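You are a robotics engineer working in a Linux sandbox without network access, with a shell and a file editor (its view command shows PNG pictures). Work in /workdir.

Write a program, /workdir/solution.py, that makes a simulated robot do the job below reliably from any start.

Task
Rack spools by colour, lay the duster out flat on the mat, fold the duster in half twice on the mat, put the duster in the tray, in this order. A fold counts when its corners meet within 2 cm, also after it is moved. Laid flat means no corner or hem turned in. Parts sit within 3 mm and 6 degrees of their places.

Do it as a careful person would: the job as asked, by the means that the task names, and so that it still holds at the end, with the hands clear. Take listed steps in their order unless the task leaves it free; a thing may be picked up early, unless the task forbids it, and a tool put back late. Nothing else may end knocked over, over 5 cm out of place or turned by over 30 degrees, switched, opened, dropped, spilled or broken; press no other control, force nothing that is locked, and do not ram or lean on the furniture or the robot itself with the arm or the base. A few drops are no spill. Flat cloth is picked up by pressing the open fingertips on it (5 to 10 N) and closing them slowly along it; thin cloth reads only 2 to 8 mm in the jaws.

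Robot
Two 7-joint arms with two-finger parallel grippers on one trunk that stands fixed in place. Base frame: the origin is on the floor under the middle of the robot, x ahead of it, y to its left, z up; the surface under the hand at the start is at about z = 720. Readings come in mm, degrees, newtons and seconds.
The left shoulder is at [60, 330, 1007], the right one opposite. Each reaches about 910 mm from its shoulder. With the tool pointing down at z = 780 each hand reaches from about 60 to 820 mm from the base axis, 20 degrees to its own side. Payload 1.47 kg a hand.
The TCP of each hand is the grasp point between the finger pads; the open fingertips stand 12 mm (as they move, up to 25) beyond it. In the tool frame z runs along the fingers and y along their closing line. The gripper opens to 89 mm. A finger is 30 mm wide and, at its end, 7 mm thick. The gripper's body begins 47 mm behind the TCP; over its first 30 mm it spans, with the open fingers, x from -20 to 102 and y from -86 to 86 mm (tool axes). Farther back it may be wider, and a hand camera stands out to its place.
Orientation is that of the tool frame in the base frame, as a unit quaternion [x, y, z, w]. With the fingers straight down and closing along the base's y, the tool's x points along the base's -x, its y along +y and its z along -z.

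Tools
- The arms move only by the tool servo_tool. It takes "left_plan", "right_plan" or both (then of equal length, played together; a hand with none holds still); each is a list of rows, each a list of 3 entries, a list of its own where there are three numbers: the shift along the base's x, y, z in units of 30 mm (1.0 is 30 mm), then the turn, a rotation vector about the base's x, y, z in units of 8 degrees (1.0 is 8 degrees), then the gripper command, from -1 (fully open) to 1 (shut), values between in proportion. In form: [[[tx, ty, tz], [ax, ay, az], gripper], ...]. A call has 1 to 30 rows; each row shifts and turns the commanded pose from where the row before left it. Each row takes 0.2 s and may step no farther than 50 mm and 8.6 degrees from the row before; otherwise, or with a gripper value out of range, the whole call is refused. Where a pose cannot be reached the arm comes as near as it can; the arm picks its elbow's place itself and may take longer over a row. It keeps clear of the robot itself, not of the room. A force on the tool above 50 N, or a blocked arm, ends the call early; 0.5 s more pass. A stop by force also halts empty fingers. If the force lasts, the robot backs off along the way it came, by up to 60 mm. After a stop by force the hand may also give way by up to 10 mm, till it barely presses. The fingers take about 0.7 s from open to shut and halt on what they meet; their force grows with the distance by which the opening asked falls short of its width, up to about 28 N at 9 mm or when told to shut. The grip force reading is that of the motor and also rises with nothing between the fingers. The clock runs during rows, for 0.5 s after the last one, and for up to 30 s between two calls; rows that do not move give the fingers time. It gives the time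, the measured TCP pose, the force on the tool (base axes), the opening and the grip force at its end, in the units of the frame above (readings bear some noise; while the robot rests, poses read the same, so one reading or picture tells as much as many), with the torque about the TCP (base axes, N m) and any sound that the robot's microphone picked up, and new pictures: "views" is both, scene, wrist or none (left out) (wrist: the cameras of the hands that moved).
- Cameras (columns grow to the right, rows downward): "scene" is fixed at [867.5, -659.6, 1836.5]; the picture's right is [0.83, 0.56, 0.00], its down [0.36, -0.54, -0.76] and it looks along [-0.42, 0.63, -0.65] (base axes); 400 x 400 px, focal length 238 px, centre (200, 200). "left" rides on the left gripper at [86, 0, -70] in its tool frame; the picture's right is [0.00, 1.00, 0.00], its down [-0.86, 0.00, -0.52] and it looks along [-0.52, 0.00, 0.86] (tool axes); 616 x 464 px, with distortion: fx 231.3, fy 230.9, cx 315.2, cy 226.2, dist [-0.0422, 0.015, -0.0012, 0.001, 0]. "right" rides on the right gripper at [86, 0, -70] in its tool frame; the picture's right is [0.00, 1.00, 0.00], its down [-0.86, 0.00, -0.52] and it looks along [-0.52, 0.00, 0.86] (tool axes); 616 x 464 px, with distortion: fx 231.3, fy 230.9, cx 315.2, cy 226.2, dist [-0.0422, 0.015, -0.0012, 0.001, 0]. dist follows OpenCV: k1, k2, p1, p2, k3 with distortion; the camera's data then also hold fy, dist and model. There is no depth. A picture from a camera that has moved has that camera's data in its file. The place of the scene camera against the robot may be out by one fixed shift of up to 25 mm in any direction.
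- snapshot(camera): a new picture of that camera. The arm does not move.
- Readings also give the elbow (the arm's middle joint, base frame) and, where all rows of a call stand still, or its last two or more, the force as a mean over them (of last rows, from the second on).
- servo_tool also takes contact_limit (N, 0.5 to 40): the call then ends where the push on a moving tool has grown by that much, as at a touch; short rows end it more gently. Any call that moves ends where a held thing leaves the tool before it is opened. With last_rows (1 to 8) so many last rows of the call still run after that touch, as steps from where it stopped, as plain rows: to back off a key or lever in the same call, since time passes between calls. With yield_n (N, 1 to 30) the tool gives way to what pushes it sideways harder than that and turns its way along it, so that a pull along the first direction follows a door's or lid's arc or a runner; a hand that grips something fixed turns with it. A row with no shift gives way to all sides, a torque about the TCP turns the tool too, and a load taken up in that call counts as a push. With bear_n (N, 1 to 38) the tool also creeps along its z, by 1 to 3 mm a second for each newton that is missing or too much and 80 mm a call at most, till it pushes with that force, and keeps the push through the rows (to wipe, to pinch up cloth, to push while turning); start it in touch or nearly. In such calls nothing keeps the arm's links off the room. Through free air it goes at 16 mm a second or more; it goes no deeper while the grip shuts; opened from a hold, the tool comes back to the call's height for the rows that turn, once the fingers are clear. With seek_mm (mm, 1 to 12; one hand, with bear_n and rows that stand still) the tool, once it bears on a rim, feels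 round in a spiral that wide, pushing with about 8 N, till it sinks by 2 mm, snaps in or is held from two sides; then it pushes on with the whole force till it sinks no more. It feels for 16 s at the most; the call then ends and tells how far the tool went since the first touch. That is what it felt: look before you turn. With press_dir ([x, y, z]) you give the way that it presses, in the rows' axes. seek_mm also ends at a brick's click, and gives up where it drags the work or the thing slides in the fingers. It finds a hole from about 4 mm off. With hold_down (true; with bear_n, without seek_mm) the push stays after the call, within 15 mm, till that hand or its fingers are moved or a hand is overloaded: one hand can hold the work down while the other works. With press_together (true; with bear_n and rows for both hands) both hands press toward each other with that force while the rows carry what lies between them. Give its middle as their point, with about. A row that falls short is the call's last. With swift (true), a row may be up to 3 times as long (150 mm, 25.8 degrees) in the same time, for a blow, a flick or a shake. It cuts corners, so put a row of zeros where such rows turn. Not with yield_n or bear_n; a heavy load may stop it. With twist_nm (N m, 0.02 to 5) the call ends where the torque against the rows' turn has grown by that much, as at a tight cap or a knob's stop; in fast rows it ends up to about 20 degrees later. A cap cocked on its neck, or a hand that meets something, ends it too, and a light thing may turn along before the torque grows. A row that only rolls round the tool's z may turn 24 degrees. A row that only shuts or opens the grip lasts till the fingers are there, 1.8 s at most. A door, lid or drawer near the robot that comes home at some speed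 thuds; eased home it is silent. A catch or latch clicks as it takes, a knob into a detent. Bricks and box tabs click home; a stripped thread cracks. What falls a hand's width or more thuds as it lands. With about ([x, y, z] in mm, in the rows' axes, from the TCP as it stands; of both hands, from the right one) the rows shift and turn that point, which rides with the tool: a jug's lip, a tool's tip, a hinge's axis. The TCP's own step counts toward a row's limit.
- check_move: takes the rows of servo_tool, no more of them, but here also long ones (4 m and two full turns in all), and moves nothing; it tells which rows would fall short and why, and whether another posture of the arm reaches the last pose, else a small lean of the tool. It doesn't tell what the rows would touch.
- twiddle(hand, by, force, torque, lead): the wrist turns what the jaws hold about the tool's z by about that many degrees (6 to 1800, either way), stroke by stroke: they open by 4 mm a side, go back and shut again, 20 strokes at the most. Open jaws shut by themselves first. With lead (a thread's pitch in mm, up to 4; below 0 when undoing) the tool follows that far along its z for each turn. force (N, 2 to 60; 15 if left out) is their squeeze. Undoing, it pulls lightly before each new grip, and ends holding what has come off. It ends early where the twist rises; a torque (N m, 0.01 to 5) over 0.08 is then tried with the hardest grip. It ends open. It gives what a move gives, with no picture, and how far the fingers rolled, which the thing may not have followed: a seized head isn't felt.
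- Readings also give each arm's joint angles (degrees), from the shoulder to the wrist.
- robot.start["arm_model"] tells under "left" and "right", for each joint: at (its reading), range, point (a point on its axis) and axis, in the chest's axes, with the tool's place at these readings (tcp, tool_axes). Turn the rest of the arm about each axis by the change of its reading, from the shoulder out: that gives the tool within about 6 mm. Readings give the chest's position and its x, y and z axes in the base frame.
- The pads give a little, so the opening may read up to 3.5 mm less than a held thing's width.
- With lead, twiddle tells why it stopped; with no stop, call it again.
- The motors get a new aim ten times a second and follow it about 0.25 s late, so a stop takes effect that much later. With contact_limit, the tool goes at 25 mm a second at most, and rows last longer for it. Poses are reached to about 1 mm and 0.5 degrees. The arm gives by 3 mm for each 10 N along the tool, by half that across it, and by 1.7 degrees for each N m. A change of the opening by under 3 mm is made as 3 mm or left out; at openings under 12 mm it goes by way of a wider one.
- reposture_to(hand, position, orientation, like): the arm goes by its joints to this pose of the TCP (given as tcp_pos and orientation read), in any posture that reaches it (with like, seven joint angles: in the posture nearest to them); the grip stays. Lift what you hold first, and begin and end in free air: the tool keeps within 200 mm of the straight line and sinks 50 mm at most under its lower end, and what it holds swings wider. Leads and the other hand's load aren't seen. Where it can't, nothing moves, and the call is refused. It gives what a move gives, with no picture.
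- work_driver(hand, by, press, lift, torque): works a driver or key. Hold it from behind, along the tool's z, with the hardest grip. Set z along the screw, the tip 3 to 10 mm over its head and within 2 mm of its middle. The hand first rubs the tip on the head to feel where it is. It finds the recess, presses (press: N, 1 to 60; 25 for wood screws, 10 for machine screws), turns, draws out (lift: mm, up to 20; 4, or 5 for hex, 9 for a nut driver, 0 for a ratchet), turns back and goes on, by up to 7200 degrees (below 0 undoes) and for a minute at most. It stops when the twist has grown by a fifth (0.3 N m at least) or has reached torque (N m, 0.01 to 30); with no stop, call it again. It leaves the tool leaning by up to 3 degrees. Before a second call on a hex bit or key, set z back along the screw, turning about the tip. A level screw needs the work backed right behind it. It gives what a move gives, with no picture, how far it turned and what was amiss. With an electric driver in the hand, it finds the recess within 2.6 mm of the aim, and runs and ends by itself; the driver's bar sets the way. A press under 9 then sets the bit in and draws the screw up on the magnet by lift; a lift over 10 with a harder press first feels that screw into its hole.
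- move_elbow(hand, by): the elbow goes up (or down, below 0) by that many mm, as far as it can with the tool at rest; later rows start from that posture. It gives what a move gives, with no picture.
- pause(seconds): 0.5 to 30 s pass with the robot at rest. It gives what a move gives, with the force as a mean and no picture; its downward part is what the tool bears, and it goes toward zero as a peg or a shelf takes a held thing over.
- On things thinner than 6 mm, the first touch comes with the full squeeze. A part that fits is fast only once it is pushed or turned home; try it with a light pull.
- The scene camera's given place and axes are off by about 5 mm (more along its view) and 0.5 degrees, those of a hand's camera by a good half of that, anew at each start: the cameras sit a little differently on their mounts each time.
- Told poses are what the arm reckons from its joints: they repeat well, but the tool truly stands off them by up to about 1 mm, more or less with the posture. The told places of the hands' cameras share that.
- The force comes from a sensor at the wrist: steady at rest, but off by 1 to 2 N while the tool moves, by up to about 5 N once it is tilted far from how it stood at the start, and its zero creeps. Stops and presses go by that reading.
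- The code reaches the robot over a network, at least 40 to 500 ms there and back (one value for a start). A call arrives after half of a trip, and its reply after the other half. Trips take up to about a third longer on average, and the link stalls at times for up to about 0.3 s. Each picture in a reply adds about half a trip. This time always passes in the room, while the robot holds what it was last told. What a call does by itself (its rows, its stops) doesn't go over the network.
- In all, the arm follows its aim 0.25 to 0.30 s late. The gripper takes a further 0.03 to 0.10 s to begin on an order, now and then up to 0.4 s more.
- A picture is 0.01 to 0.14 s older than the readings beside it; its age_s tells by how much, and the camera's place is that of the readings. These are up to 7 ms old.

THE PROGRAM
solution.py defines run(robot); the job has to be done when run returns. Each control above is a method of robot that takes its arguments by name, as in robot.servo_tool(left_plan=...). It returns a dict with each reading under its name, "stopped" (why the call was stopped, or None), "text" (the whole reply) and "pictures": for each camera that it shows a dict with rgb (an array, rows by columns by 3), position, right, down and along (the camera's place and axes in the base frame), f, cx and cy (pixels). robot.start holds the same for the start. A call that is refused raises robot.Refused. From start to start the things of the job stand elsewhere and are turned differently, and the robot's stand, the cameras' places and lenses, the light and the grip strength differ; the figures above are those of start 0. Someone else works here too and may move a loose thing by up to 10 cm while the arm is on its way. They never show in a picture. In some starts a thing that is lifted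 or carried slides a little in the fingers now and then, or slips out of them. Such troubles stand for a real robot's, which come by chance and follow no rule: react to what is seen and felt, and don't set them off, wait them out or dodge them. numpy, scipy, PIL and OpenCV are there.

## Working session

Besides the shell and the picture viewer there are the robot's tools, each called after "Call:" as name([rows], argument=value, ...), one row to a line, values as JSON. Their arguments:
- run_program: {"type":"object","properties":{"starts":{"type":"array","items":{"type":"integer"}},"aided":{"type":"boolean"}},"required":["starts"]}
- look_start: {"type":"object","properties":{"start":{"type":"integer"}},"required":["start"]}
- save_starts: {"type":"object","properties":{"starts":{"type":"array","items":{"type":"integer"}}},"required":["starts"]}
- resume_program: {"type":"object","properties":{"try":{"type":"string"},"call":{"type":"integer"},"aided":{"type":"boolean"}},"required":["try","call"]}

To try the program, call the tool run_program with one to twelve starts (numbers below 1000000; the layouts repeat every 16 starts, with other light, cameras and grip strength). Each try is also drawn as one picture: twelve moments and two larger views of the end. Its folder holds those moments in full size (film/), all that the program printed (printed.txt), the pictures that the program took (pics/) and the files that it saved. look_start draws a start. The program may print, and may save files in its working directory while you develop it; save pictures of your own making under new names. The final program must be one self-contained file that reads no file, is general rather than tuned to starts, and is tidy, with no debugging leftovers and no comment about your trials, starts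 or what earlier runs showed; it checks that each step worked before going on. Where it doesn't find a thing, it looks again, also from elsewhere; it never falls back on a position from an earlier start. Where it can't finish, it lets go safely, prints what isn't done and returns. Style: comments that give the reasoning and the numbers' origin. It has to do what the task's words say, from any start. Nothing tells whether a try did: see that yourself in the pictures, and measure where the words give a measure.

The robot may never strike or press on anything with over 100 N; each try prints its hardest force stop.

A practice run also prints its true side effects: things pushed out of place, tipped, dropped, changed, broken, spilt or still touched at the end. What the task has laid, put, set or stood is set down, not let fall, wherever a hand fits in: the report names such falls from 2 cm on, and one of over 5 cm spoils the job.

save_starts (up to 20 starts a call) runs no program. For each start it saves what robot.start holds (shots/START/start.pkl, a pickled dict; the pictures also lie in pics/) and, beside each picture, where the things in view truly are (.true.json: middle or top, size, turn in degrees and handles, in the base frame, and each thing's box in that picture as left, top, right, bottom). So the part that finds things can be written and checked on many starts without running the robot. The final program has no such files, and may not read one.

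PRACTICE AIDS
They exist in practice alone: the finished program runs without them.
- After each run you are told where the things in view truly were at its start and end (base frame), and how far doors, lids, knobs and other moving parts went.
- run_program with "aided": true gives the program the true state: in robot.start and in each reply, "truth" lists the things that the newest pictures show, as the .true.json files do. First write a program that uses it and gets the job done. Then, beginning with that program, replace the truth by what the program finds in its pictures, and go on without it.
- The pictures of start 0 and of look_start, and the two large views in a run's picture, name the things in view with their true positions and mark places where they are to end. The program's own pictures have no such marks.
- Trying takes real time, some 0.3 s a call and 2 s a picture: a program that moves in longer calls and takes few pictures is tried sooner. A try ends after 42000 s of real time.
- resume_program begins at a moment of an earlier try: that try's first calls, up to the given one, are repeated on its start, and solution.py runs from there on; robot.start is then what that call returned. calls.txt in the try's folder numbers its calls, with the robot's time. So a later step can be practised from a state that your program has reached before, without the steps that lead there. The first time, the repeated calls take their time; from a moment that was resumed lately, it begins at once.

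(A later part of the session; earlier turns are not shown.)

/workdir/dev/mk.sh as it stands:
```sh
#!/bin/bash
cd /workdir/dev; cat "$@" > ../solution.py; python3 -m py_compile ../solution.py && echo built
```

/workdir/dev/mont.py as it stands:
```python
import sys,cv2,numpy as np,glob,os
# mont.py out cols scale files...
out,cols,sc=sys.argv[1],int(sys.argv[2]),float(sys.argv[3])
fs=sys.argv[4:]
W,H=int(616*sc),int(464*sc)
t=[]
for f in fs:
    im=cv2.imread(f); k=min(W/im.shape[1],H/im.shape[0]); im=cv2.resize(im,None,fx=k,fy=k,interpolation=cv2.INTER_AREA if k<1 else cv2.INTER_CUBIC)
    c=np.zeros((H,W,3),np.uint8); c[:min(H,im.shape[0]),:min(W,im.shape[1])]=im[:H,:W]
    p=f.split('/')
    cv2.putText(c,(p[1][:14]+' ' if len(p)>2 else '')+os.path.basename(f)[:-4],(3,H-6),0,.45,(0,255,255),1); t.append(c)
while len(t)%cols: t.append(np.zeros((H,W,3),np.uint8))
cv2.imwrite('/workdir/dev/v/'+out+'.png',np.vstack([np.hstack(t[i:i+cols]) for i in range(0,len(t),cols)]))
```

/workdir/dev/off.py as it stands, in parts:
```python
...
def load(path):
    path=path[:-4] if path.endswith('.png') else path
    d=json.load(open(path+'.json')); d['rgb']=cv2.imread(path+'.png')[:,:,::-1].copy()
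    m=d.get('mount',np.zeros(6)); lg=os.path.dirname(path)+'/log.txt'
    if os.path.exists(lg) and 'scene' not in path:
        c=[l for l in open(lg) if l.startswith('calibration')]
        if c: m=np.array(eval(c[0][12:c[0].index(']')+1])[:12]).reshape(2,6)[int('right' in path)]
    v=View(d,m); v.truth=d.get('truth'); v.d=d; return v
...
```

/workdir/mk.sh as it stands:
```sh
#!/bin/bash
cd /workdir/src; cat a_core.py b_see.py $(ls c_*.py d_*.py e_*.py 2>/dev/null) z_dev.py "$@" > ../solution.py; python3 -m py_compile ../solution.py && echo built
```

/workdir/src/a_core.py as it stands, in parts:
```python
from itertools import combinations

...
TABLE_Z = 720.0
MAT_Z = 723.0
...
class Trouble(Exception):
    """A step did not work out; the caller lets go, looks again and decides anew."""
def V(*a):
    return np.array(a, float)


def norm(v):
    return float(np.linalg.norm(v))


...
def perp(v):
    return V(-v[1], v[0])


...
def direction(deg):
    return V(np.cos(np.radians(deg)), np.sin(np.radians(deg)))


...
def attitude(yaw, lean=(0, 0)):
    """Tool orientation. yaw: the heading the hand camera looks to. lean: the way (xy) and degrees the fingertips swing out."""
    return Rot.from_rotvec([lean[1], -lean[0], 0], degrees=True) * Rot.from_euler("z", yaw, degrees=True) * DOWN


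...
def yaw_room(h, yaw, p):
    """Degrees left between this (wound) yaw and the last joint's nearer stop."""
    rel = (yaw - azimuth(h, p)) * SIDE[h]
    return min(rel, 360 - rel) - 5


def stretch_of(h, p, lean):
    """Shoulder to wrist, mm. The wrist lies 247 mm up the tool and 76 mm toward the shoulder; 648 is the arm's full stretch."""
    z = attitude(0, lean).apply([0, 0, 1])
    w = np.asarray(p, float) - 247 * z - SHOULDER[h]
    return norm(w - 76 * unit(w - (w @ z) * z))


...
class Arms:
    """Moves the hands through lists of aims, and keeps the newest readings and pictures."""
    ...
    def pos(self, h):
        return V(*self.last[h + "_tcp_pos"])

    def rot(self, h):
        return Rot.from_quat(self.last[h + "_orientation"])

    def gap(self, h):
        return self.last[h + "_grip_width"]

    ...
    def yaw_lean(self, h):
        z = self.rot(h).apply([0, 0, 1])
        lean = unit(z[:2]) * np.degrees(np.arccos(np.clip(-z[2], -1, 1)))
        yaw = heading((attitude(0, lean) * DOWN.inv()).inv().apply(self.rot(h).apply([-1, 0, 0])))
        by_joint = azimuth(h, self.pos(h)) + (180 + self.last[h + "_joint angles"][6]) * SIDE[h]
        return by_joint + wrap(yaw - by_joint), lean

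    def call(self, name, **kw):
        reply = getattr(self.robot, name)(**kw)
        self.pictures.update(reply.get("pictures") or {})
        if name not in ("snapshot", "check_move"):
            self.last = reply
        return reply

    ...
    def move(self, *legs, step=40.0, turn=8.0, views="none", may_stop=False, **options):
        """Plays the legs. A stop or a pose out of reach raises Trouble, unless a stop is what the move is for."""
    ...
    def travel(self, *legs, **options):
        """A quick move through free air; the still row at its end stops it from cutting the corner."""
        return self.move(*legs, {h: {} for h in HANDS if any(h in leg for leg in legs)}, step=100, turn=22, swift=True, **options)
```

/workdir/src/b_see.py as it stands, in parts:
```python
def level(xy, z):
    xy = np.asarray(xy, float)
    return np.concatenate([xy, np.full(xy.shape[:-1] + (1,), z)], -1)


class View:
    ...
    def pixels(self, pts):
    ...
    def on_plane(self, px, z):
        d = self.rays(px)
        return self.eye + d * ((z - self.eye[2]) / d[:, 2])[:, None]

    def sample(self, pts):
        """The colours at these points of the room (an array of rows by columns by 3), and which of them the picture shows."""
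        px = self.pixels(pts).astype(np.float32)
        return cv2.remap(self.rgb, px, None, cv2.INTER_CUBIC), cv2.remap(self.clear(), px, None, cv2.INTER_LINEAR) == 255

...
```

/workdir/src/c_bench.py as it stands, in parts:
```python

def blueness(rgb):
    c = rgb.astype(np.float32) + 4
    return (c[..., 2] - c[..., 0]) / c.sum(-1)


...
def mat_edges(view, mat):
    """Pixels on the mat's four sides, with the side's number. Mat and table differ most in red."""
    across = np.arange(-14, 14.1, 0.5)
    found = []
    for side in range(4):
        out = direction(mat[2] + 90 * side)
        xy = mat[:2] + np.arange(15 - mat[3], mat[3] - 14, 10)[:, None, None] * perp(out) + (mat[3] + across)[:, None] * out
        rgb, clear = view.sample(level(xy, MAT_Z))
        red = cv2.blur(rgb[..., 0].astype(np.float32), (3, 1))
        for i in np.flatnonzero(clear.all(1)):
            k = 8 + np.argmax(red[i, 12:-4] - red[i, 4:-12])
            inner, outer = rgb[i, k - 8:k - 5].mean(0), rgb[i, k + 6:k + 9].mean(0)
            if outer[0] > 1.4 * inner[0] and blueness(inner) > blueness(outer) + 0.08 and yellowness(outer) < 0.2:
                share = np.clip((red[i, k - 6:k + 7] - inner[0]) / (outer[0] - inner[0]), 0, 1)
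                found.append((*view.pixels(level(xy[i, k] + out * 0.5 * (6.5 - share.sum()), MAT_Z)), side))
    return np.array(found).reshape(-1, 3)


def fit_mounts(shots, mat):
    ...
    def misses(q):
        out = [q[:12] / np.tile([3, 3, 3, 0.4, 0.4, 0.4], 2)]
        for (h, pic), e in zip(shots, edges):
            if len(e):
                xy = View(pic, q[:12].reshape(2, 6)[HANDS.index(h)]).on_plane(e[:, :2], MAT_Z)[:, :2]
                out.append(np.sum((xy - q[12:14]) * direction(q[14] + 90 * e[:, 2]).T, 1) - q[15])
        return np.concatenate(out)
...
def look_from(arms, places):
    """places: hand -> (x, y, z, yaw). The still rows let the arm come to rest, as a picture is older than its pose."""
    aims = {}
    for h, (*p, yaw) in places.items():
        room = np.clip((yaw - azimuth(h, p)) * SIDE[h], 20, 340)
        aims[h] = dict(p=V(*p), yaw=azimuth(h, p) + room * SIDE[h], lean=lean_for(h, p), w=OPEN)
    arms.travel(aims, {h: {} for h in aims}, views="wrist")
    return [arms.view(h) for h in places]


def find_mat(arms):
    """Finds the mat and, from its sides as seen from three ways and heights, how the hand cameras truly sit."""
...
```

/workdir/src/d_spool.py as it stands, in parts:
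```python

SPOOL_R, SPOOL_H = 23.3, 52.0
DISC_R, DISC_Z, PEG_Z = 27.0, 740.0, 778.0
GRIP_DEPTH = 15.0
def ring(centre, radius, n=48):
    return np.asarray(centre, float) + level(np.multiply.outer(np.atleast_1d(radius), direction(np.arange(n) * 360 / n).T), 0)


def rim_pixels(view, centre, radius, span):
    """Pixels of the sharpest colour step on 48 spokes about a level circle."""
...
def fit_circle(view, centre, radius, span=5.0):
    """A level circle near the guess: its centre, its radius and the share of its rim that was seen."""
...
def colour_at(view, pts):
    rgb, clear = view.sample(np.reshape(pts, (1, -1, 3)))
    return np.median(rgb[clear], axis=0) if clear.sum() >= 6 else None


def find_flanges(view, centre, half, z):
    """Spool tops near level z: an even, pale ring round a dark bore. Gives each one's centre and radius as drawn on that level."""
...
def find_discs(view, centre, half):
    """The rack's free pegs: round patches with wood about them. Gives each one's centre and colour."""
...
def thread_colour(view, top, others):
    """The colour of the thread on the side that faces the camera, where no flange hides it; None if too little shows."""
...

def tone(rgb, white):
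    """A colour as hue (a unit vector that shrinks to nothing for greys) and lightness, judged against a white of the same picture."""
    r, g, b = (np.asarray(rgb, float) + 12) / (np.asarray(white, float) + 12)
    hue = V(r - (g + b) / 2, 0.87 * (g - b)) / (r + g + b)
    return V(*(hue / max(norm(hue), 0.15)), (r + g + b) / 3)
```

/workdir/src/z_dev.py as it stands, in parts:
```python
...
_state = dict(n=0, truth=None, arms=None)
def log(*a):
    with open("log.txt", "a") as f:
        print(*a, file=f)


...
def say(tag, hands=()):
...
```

```bash
cd /workdir; python3 - <<'E'
p='src/c_bench.py'; s=open(p).read()
s=s.replace("level(xy, MAT_Z)","level(xy, RIM_Z)").replace("share.sum()), MAT_Z)","share.sum()), RIM_Z)").replace("e[:, :2], MAT_Z)","e[:, :2], RIM_Z)")
s=s.replace("\n\ndef blueness","\n\nRIM_Z = MAT_Z - 1.5\n\n\ndef blueness",1)
s=s.replace('''arms.travel(aims, {h: {} for h in aims}, views="wrist")''','''arms.travel(aims, {h: {} for h in aims} | {"rows": 4}, views="wrist")
    a = {h: (arms.pos(h), arms.rot(h)) for h in aims}; arms.call("pause", seconds=1); log("settle", [(norm(arms.pos(h) - a[h][0]).__round__(2), np.degrees((arms.rot(h) * a[h][1].inv()).magnitude()).round(2)) for h in aims])  # dev''')
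open(p,'w').write(s)
p='src/d_spool.py'; s=open(p).read()
s=s.replace("27.0, 740.0","27.0, 738.5").replace("SPOOL_R, SPOOL_H = 23.3","SPOOL_R, SPOOL_H = 23.2")
s+='''

def merge(items, within):
    """Groups (place, value) pairs that lie together: their mean place and the mean of the values that are known."""
    groups = []
    for place, value in items:
        near = [g for g in groups if norm(g[0][0] - place) < within]
        (near[0] if near else groups.append([]) or groups[-1]).append((place, value))
    known = [[v for _, v in g if v is not None] for g in groups]
    return [(np.mean([p for p, _ in g], axis=0), np.mean(k, axis=0) if k else None) for g, k in zip(groups, known)]


class Spools:
    """Puts each spool on the peg of its colour, with the right hand."""

    def __init__(self, arms, mat):
        self.arms, self.mat = arms, V(*mat[:2])
        self.field = self.mat + V(40, -380), (330, 330)
        self.loose, self.racked, self.pegs = [], [], []

    def survey(self, shift=0):
        """Looks from both sides of the field, so that every spool shows its thread at least once."""
        loose, racked, pegs = [], [], []
        for dx, dy, z, yaw in ((-30, -290, 1060, -90), (10, -420, 1040, -270)):
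            view, = look_from(self.arms, {R: (self.mat[0] + dx + shift, self.mat[1] + dy, z, yaw)})
            discs = find_discs(view, *self.field)
            tops = [c for c, radius in find_flanges(view, *self.field, TABLE_Z + SPOOL_H)
                    if not any(norm(view.pixels(c) - view.pixels(d)) < 8 for d, _ in discs)]
            high = [view.on_plane(view.pixels(c), DISC_Z + SPOOL_H)[0] for c in tops]
            up = [self.on_rack(view, c) for c in high]
            tops = [b if u else a for a, b, u in zip(tops, high, up)]
            if not tops:
                continue
            white = np.median([colour_at(view, ring(c, (10, 16))) for c in tops], axis=0)
            pegs += [(c, tone(colour, white)) for c, colour in discs]
            for c, u in zip(tops, up):
                colour = thread_colour(view, c, tops)
                (racked if u else loose).append((c, None if colour is None else tone(colour, white)))
        self.loose, self.racked, self.pegs = merge(loose, 12), merge(racked, 12), merge(pegs, 12)
        say(f"survey loose {len(self.loose)} racked {len(self.racked)} pegs {len(self.pegs)}")  # dev

    @staticmethod
    def on_rack(view, top):
        """Whether the rack's wood lies about the foot of a spool whose top is here."""
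        rgb, clear = view.sample(ring(V(*top[:2], DISC_Z), (29, 30)))
        table = np.median(blueness(view.sample(ring(V(*top[:2], TABLE_Z), (60, 75, 90)))[0]))
        return np.mean(clear & (blueness(rgb) < table - 0.05)) > 0.3

    def pairs(self):
        """Spools and pegs matched by colour. Thread is about 0.6 as light as the paint of its peg."""
        spools = [s for s in self.loose if s[1] is not None]
        cost = np.array([[norm(s[1] / [1, 1, 0.6] - p[1]) for p in self.pegs] for s in spools]).reshape(len(spools), len(self.pegs))
        return [(spools[i][0], self.pegs[j]) for i, j in zip(*linear_sum_assignment(cost)) if cost[i, j] < 0.6]

    def grasp(self, top, peg):
        """Room for the fingers, yaw and pitch for taking this spool. The pitch stays as the hand turns, so it must suit the peg too."""
        things = [(c, SPOOL_R) for c, _ in self.loose if norm(c - top) > 20] + [(c, 33) for c, _ in self.racked + self.pegs]
        finger = np.array([[a, b * s] for a in (-15, 0, 15) for b in (32, 46) for s in (1, -1)])
        options = []
        for pitch in (0, -8, -16, -24, -32):
            if stretch_of(R, V(*peg[:2], 780), direction(-180) * pitch) > 630:
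                continue
            for yaw in np.arange(-345, 0, 15.0):
                u = direction(yaw)
                if yaw_room(R, yaw, top) > 15 and stretch_of(R, top - V(0, 0, GRIP_DEPTH), u * pitch) < 632 and top[0] - 115 * u[0] < self.mat[0] + 345:
                    pts = top[:2] + finger @ [u, perp(u)]
                    room = min([20] + [np.linalg.norm(pts - c[:2], axis=1).min() - r for c, r in things])
                    options.append((room + pitch / 4 - abs(yaw + 180) / 60, room, yaw, pitch))
        if not options:
            raise Trouble("a spool stands out of reach")
        return max(options)[1:]

    def take(self, top, peg):
        arms = self.arms
        for _ in range(3):
            room, yaw, pitch = self.grasp(top, peg)
            pose = dict(yaw=yaw, lean=direction(yaw) * pitch)
            arms.travel({R: dict(p=V(*top[:2], 836), w=62, **pose)}, {R: {}, "rows": 2}, views="wrist")
            seen = [c for c, radius in find_flanges(arms.view(R), top, 30, top[2]) if abs(radius - SPOOL_R) < 1.5]
            if not seen:
                raise Trouble("the spool has gone from its place")
            top, moved = seen[0], norm(seen[0] - top)
            if moved < 8:
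                break
        say(f"take room {room:.0f} moved {moved:.1f} {top.round(1)}", [R])  # dev
        arms.move({R: dict(p=V(*top[:2], 808))}, {R: dict(z=top[2] - GRIP_DEPTH), "step": 5}, contact_limit=4)
        arms.move({R: dict(w=0)}, may_stop=True)
        say("shut", [R])  # dev
        if not 38 < arms.gap(R) < 49:
            raise Trouble("the fingers did not close on the spool")
        arms.move({R: dict(z=845)}, step=25)
        return pitch

    def held_top(self):
        """The centre of the held spool's top and its tilt (degrees, along the camera's heading), from the hand's picture."""
        arms = self.arms
        view, tcp = arms.view(R), arms.pos(R)
        u = direction(arms.yaw_lean(R)[0])
        for depth in (GRIP_DEPTH, GRIP_DEPTH - 12, GRIP_DEPTH + 10):
            for c, radius in find_flanges(view, tcp, 35, tcp[2] + depth):
                px = rim_pixels(view, c, radius, 3)
                rays = view.rays(px)

                def misses(q):
                    normal = V(*(u * np.sin(np.radians(q[3]))), np.cos(np.radians(q[3])))
                    hits = view.eye + rays * (((q[:3] - view.eye) @ normal) / (rays @ normal))[:, None]
                    return np.linalg.norm(hits - q[:3], axis=1) - SPOOL_R
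                fit = least_squares(misses, np.r_[view.eye + (c - view.eye) * SPOOL_R / radius, 0], loss="cauchy", f_scale=0.3)
                if np.sum(abs(fit.fun) < 0.7) > 20:
                    return fit.x[:3], fit.x[3]
        raise Trouble("the spool is not seen in the fingers")

    def put(self, peg, pitch):
        arms = self.arms
        pose = dict(yaw=-180, lean=direction(-180) * pitch)
        camera = attitude(**pose).apply([86, 0, -70])
        arms.move({R: dict(p=V(peg[0] + 55 - camera[0], peg[1], 852), **pose)}, {R: {}, "rows": 2}, views="wrist")
        top, tilt = self.held_top()
        disc, radius, share = fit_circle(arms.view(R), peg, DISC_R)
        say(f"held {(top - arms.pos(R)).round(1)} tilt {tilt:.1f} disc {(disc - peg).round(1)} r {radius:.1f} share {share:.2f}", [R])  # dev
        if share > 0.5:
            peg = disc
        tcp = V(*peg[:2], DISC_Z + SPOOL_H) - (top - arms.pos(R))
        arms.move({R: dict(p=tcp + V(0, 0, 62))}, {R: dict(p=tcp + V(0, 0, 50))}, {R: {}}, step=15)
        arms.move({R: dict(p=tcp - V(0, 0, 3))}, step=5, contact_limit=6, may_stop=True)
        say(f"down {(arms.pos(R) - tcp).round(1)}", [R])  # dev
        if arms.pos(R)[2] > tcp[2] + 4:
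            arms.move({R: {}, "rows": 3}, bear_n=8, seek_mm=5, press_dir=[0, 0, -1], may_stop=True)
            arms.move({R: dict(z=tcp[2] - 3)}, step=5, contact_limit=8, may_stop=True)
            say(f"sought {(arms.pos(R) - tcp).round(1)}", [R])  # dev
        arms.move({R: dict(w=60)}, {R: dict(z=845), "step": 25}, may_stop=True)

    def rack_all(self):
        self.survey()
        pairs = self.pairs()
        while pairs:
            top, peg = pairs.pop(max(range(len(pairs)), key=lambda i: self.grasp(pairs[i][0], pairs[i][1][0])[0] + 0.01 * pairs[i][0][1]))
            pitch = self.take(top, peg[0])
            self.loose = [s for s in self.loose if s[0] is not top]
            self.put(peg[0], pitch)
        self.survey()
'''
open(p,'w').write(s)
E
cat > src/r3.py <<'E'


def run(robot):
    arms = Arms(robot)
    _state["arms"] = arms
    try:
        m = find_mat(arms)
        arms.travel({L: dict(p=V(m[0] - 100, m[1] + 300, 1000), yaw=270, lean=(0, 0))})
        Spools(arms, m).rack_all()
    except Trouble as e:
        say("TROUBLE " + str(e), HANDS)
E
./mk.sh r3.py
```

```text
built
```

Call:
run_program(starts=[18,27])

```text
start 18: the program ran to its end; ended at 49 s after 17 calls; force stops 0; side effects: spool black is still touched; picture: runs/047_start18/film.png
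truly, at the start (base frame, mm): spool middle [562.0, -565.0, 746.0], turned 124.0 degrees; spool middle [540.0, -404.0, 746.0], turned 77.0 degrees; spool middle [751.0, -514.0, 746.0], turned 25.0 degrees; spool middle [634.0, -402.0, 746.0], turned 117.0 degrees; spool middle [551.0, -484.0, 746.0], turned 31.0 degrees; spool middle [758.0, -404.0, 746.0], turned -158.0 degrees; duster middle [507.0, 302.0, 739.0], its own corners [[547.0, 394.0, 721.0], [494.0, 308.0, 721.0], [549.0, 285.0, 727.0], [549.0, 359.0, 721.0]], 28% lying open; mat top [650.0, -75.0, 723.0], turned -90.0 degrees; duster tray top [780.0, 250.0, 724.0], turned -90.0 degrees
truly, at the end (base frame, mm): spool middle [562.0, -565.0, 746.0], turned 124.0 degrees; spool middle [540.0, -404.0, 746.0], turned 77.0 degrees; spool middle [751.0, -514.0, 746.0], turned 25.0 degrees; spool middle [634.0, -402.0, 746.0], turned 117.0 degrees; spool middle [551.0, -484.0, 746.0], turned 31.0 degrees; spool middle [801.0, -305.0, 841.0], turned -128.0 degrees; duster middle [507.0, 302.0, 739.0], its own corners [[547.0, 394.0, 721.0], [494.0, 308.0, 721.0], [549.0, 285.0, 727.0], [549.0, 359.0, 721.0]], 28% lying open; mat top [650.0, -75.0, 723.0], turned -90.0 degrees; duster tray top [780.0, 250.0, 724.0], turned -90.0 degrees; spool rack middle [655.0, -305.0, 749.0], turned -90.0 degrees; tray middle [780.0, 250.0, 731.0], turned -90.0 degrees

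start 27: the program ran to its end; ended at 44 s after 17 calls; force stops 0; side effects: spool yellow is still touched; picture: runs/047_start27/film.png
truly, at the start (base frame, mm): spool middle [610.0, -389.0, 746.0], turned -89.0 degrees; spool middle [414.0, -291.0, 746.0], turned -18.0 degrees; spool middle [787.0, -328.0, 746.0], turned 146.0 degrees; spool middle [569.0, -296.0, 746.0], turned -144.0 degrees; spool middle [489.0, -465.0, 746.0], turned -87.0 degrees; spool middle [681.0, -312.0, 746.0], turned 56.0 degrees; duster middle [410.0, 350.0, 736.0], its own corners [[454.0, 450.0, 721.0], [416.0, 365.0, 721.0], [423.0, 323.0, 723.0], [474.0, 393.0, 722.0]], 30% lying open; mat top [550.0, 25.0, 723.0], turned -90.0 degrees; duster tray top [680.0, 350.0, 724.0], turned -90.0 degrees; spool rack middle [555.0, -205.0, 749.0], turned -90.0 degrees; tray middle [680.0, 350.0, 731.0], turned -90.0 degrees
truly, at the end (base frame, mm): spool middle [610.0, -389.0, 746.0], turned -89.0 degrees; spool middle [432.0, -206.0, 840.0], turned -77.0 degrees; spool middle [787.0, -328.0, 746.0], turned 146.0 degrees; spool middle [569.0, -296.0, 746.0], turned -144.0 degrees; spool middle [489.0, -465.0, 746.0], turned -87.0 degrees; spool middle [681.0, -312.0, 746.0], turned 56.0 degrees; duster middle [410.0, 350.0, 736.0], its own corners [[454.0, 450.0, 721.0], [416.0, 365.0, 721.0], [423.0, 323.0, 723.0], [474.0, 393.0, 722.0]], 30% lying open; mat top [550.0, 25.0, 723.0], turned -90.0 degrees; duster tray top [680.0, 350.0, 724.0], turned -90.0 degrees; spool rack middle [555.0, -205.0, 749.0], turned -90.0 degrees; tray middle [680.0, 350.0, 731.0], turned -90.0 degrees
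```

```bash
cd /workdir; for s in 18 27; do grep -v "as much" runs/047_start$s/log.txt | sed 's/np.float64//g' | cut -c1-170; done
```

```text
settle [(0.0, (0.0)), (0.1, (0.0))]
settle [(0.14, (0.0)), (0.1, (0.0))]
settle [(0.1, (0.0)), (0.14, (0.0))]
calibration [2.48, 1.98, 3.03, 0.04, -0.18, 0.28, -0.42, 1.08, 0.82, -0.01, -0.02, 0.02, 649.26, -75.44, 0.05, 179.84] [102, 114, 95, 94, 82, 81] [0.27 0.64]
settle [(0.0, (0.0))]
settle [(0.0, (0.0))]
[12 t=34] survey loose 6 racked 0 pegs 6
[13 t=36] take room 20 moved 0.7 [ 757.4 -403.6  772. ] | r [757, -404, 836] y-210 l14,-8 F[0.1, -0.2, 0.1] g62.4
[15 t=43] shut | r [757, -404, 757] y-210 l14,-8 F[0.0, -0.1, 0.3] g44.9
[17 t=48] TROUBLE the spool is not seen in the fingers | l [549, 225, 1000] y270 l0,-0 F[0.2, 0.2, 0.2] g88.8 | r [800, -305, 853] y-180 l16,-0 F[0.2, -0.2, -0.4] g44.9
settle [(0.1, (0.0)), (0.0, (0.0))]
settle [(0.0, (0.11)), (0.14, (0.0))]
settle [(0.14, (0.0)), (0.14, (0.0))]
calibration [-0.13, -0.23, 9.62, 0.24, -0.21, -0.41, 0.28, 2.55, 1.98, 0.12, -0.08, 0.04, 551.17, 23.83, 0.01, 180.23] [136, 136, 77, 95, 69, 83] [0.24 0.55]
settle [(0.0, (0.0))]
settle [(0.0, (0.0))]
[12 t=29] survey loose 6 racked 0 pegs 6
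[13 t=33] take room 20 moved 0.6 [ 413.9 -292.4  772. ] | r [414, -294, 836] y-120 l-0,0 F[0.1, 0.1, 0.1] g62.0
[15 t=39] shut | r [414, -292, 757] y-120 l-0,0 F[-0.1, 0.1, 0.1] g44.0
[17 t=43] TROUBLE the spool is not seen in the fingers | l [452, 324, 1000] y270 l0,-0 F[0.1, 0.0, 0.0] g88.8 | r [432, -206, 852] y-180 l0,0 F[0.0, 0.4, -0.3] g44.0
```

```bash
cd /workdir; python3 dev/mont.py a 2 1.2 runs/047_start18/p017_right.png runs/047_start27/p017_right.png
```

```text
(no output)
```

View /workdir/dev/v/a.png

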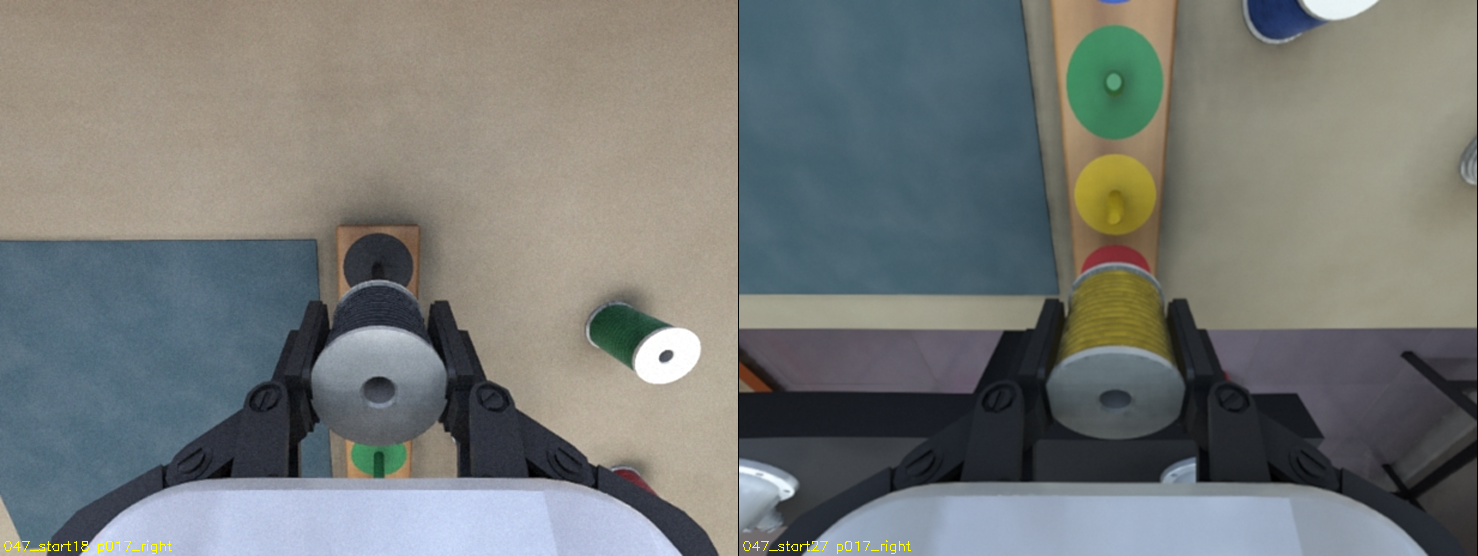

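```bash
cd /workdir; python3 - <<'E'
p='src/d_spool.py'; s=open(p).read()
a=s.index("    def held_top"); b=s.index("    def put(")
s=s[:a]+s[b:]
s=s.replace("top, tilt = self.held_top()","top, tilt = held_top(arms.view(R), arms.pos(R), direction(-180))")
s=s.replace('''

def tone(''','''

def held_top(view, tcp, u):
    """The centre of a held spool's top, and its tilt in degrees toward u, the way along which it can slide between the pads."""
    fits = []
    for ahead, depth in product((0, -7, 7), GRIP_DEPTH + V(0, -8, -16, 8)):
        q = V(*(tcp[:2] + u * ahead), tcp[2] + depth, 0)
        for span in (5, 3):
            px = rim_pixels(view, q[:3], SPOOL_R - 0.7, span)
            if len(px) < 16:
                break
            rays = view.rays(px)

            def misses(q):
                # Of the 3 mm thick flange, the upper edge bounds the far side and the lower edge the near side.
                normal = V(*(u * np.sin(np.radians(q[3]))), np.cos(np.radians(q[3])))
                ends = [view.eye + rays * (((c - view.eye) @ normal) / (rays @ normal))[:, None] - c for c in (q[:3], q[:3] - FL * normal)]
                return np.r_[np.linalg.norm(ends, axis=2).min(0) - HR, q[3] / 30]
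            fit = least_squares(misses, q, loss="cauchy", f_scale=0.3)
            q = fit.x
        else:
            fits.append((np.sum(abs(fit.fun) < 0.6), q))
    count, q = max(fits, key=lambda f: f[0], default=(0, None))
    log("held", count, np.round(q - np.r_[tcp, 0], 1))  # dev
    if count < 24:
        raise Trouble("the spool is not seen in the fingers")
    return q[:3], q[3]


def tone(''')
open(p,'w').write(s)
p='src/a_core.py'; s=open(p).read()
s=s.replace("import combinations","import combinations, product")
open(p,'w').write(s)
E
cat > dev/t1.py <<'E'
exec(open('/workdir/dev/off.py').read())
log=print
for FL,HR in ((0,22.5),(2,22.5),(3,22.5),(2,23)):
  for s,tcp in ((18,V(800,-305,853)),(27,V(432,-206,852))):
    v=load(f'runs/047_start{s}/p017_right.png')
    ax=V(*v.d['right']),V(*v.d['down']),V(*v.d['along'])
    X=-0.857*ax[1]-0.516*ax[2]; Z=-0.516*ax[1]+0.857*ax[2]
    tcp=V(*v.d['position'])-86*X+70*Z
    print(FL,HR,s,tcp.round(1),end=' '); held_top(v,tcp,direction(180))
E
python3 dev/t1.py
```

```text
0 22.5 18 [ 800.2 -305.2  852.6] held 40 [ 1.8  0.  15.  -2.1]
0 22.5 27 [ 431.7 -206.6  851.9] held 37 [ 2.4  0.2 16.4  0. ]
2 22.5 18 [ 800.2 -305.2  852.6] held 40 [ 1.1  0.1 14.3  1.4]
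2 22.5 27 [ 431.7 -206.6  851.9] held 37 [ 2.8  0.2 16.4 -0.7]
3 22.5 18 [ 800.2 -305.2  852.6] held 43 [ 1.1  0.1 15.1  2.2]
3 22.5 27 [ 431.7 -206.6  851.9] held 40 [-2.4  0.2 14.9  2.5]
2 23 18 [ 800.2 -305.2  852.6] held 42 [-0.3  0.  13.  -0.7]
2 23 27 [ 431.7 -206.6  851.9] held 38 [-2.9  0.2 14.1  1.6]
```

```bash
cd /workdir; python3 - <<'E'
p='src/d_spool.py'; s=open(p).read()
a=s.index("def held_top"); b=s.index("def tone(")
s=s[:a]+'''def held_pose(view, tcp, u):
    """Where a held spool sits between the pads: its top's offset along u (the way to the camera) and height over the TCP, and its tilt."""
    # Edges that the hand's camera sees: (radius, depth under the top, arc about u) of top rim, bore, top flange's and foot flange's lower rims.
    edges = ((HR, 0, (110, 250)), (BR, 0, (0, 345)), (HR, FL, (-55, 55)), (HR, SPOOL_H, (-55, 55)))
    model = np.array([[[*((r + side) * direction(a)), -depth] for side in (-1, 1)] for r, depth, arc in edges for a in np.linspace(*arc, 16)])
    soft = cv2.GaussianBlur(np.log(view.rgb.astype(np.float32) + 20), (0, 0), 0.8)
    q = V(0, GRIP_DEPTH - 6, 0)
    for step, n in ((V(1.5, 1.5, 4), 9), (V(0.4, 0.4, 1), 4)):
        grid = q + step * np.array(list(product(range(-n, n + 1), range(-n, n + 1), range(-4, 5))))
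        c, s = np.cos(np.radians(grid[:, 2:])), np.sin(np.radians(grid[:, 2:]))
        x, y, z = model.reshape(-1, 3).T
        xy = tcp[:2] + (grid[:, :1] + c * x - s * z)[..., None] * u + y[:, None] * perp(u)
        px = view.pixels(np.dstack([xy, tcp[2] + grid[:, 1:2] + s * x + c * z])).astype(np.float32)
        shade = cv2.remap(soft, px, None, cv2.INTER_LINEAR)
        score = np.tanh(np.linalg.norm(shade[:, ::2] - shade[:, 1::2], axis=2) / 0.6).mean(1)
        q = grid[np.argmax(score)]
    log("held", score.max().round(2), q.round(1))  # dev
    if score.max() < 0.35:
        raise Trouble("the spool is not seen in the fingers")
    return q


'''+s[b:]
open(p,'w').write(s)
p='dev/t1.py'; s=open(p).read()
s=s.replace("for FL,HR in ((0,22.5),(2,22.5),(3,22.5),(2,23))","for FL,HR,BR in ((2,22.5,5),(3,22.5,5),(2,23,5),(3,23,5),(3,23,5.5),(3,23.4,5.5))").replace("print(FL,HR,s,tcp.round(1),end=' '); held_top(v,tcp,direction(180))","print(FL,HR,BR,s,end=' '); held_pose(v,tcp,direction(0))")
open(p,'w').write(s)
E
time python3 dev/t1.py
```

```text
2 22.5 5 18 held 0.85 [ 1.1 13.8 -4. ]
2 22.5 5 27 held 0.83 [ 3.  16.1 -1. ]
3 22.5 5 18 held 0.84 [ 0.7 13.8 -3. ]
3 22.5 5 27 held 0.8 [ 2.6 16.1 -1. ]
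2 23 5 18 held 0.84 [ 0.  12.4 -4. ]
2 23 5 27 held 0.83 [ 1.9 15.4 -1. ]
3 23 5 18 held 0.84 [-0.7 12.1 -3. ]
3 23 5 27 held 0.76 [-3.  12.4 -3. ]
3 23 5.5 18 held 0.84 [-0.7 11.7 -3. ]
3 23 5.5 27 held 0.8 [ 1.2 15.4  0. ]
3 23.4 5.5 18 held 0.84 [-1.5 10.9 -3. ]
3 23.4 5.5 27 held 0.8 [ 0.  14.6  0. ]
real	0m0.896s
user	0m0.887s
sys	0m0.186s
```

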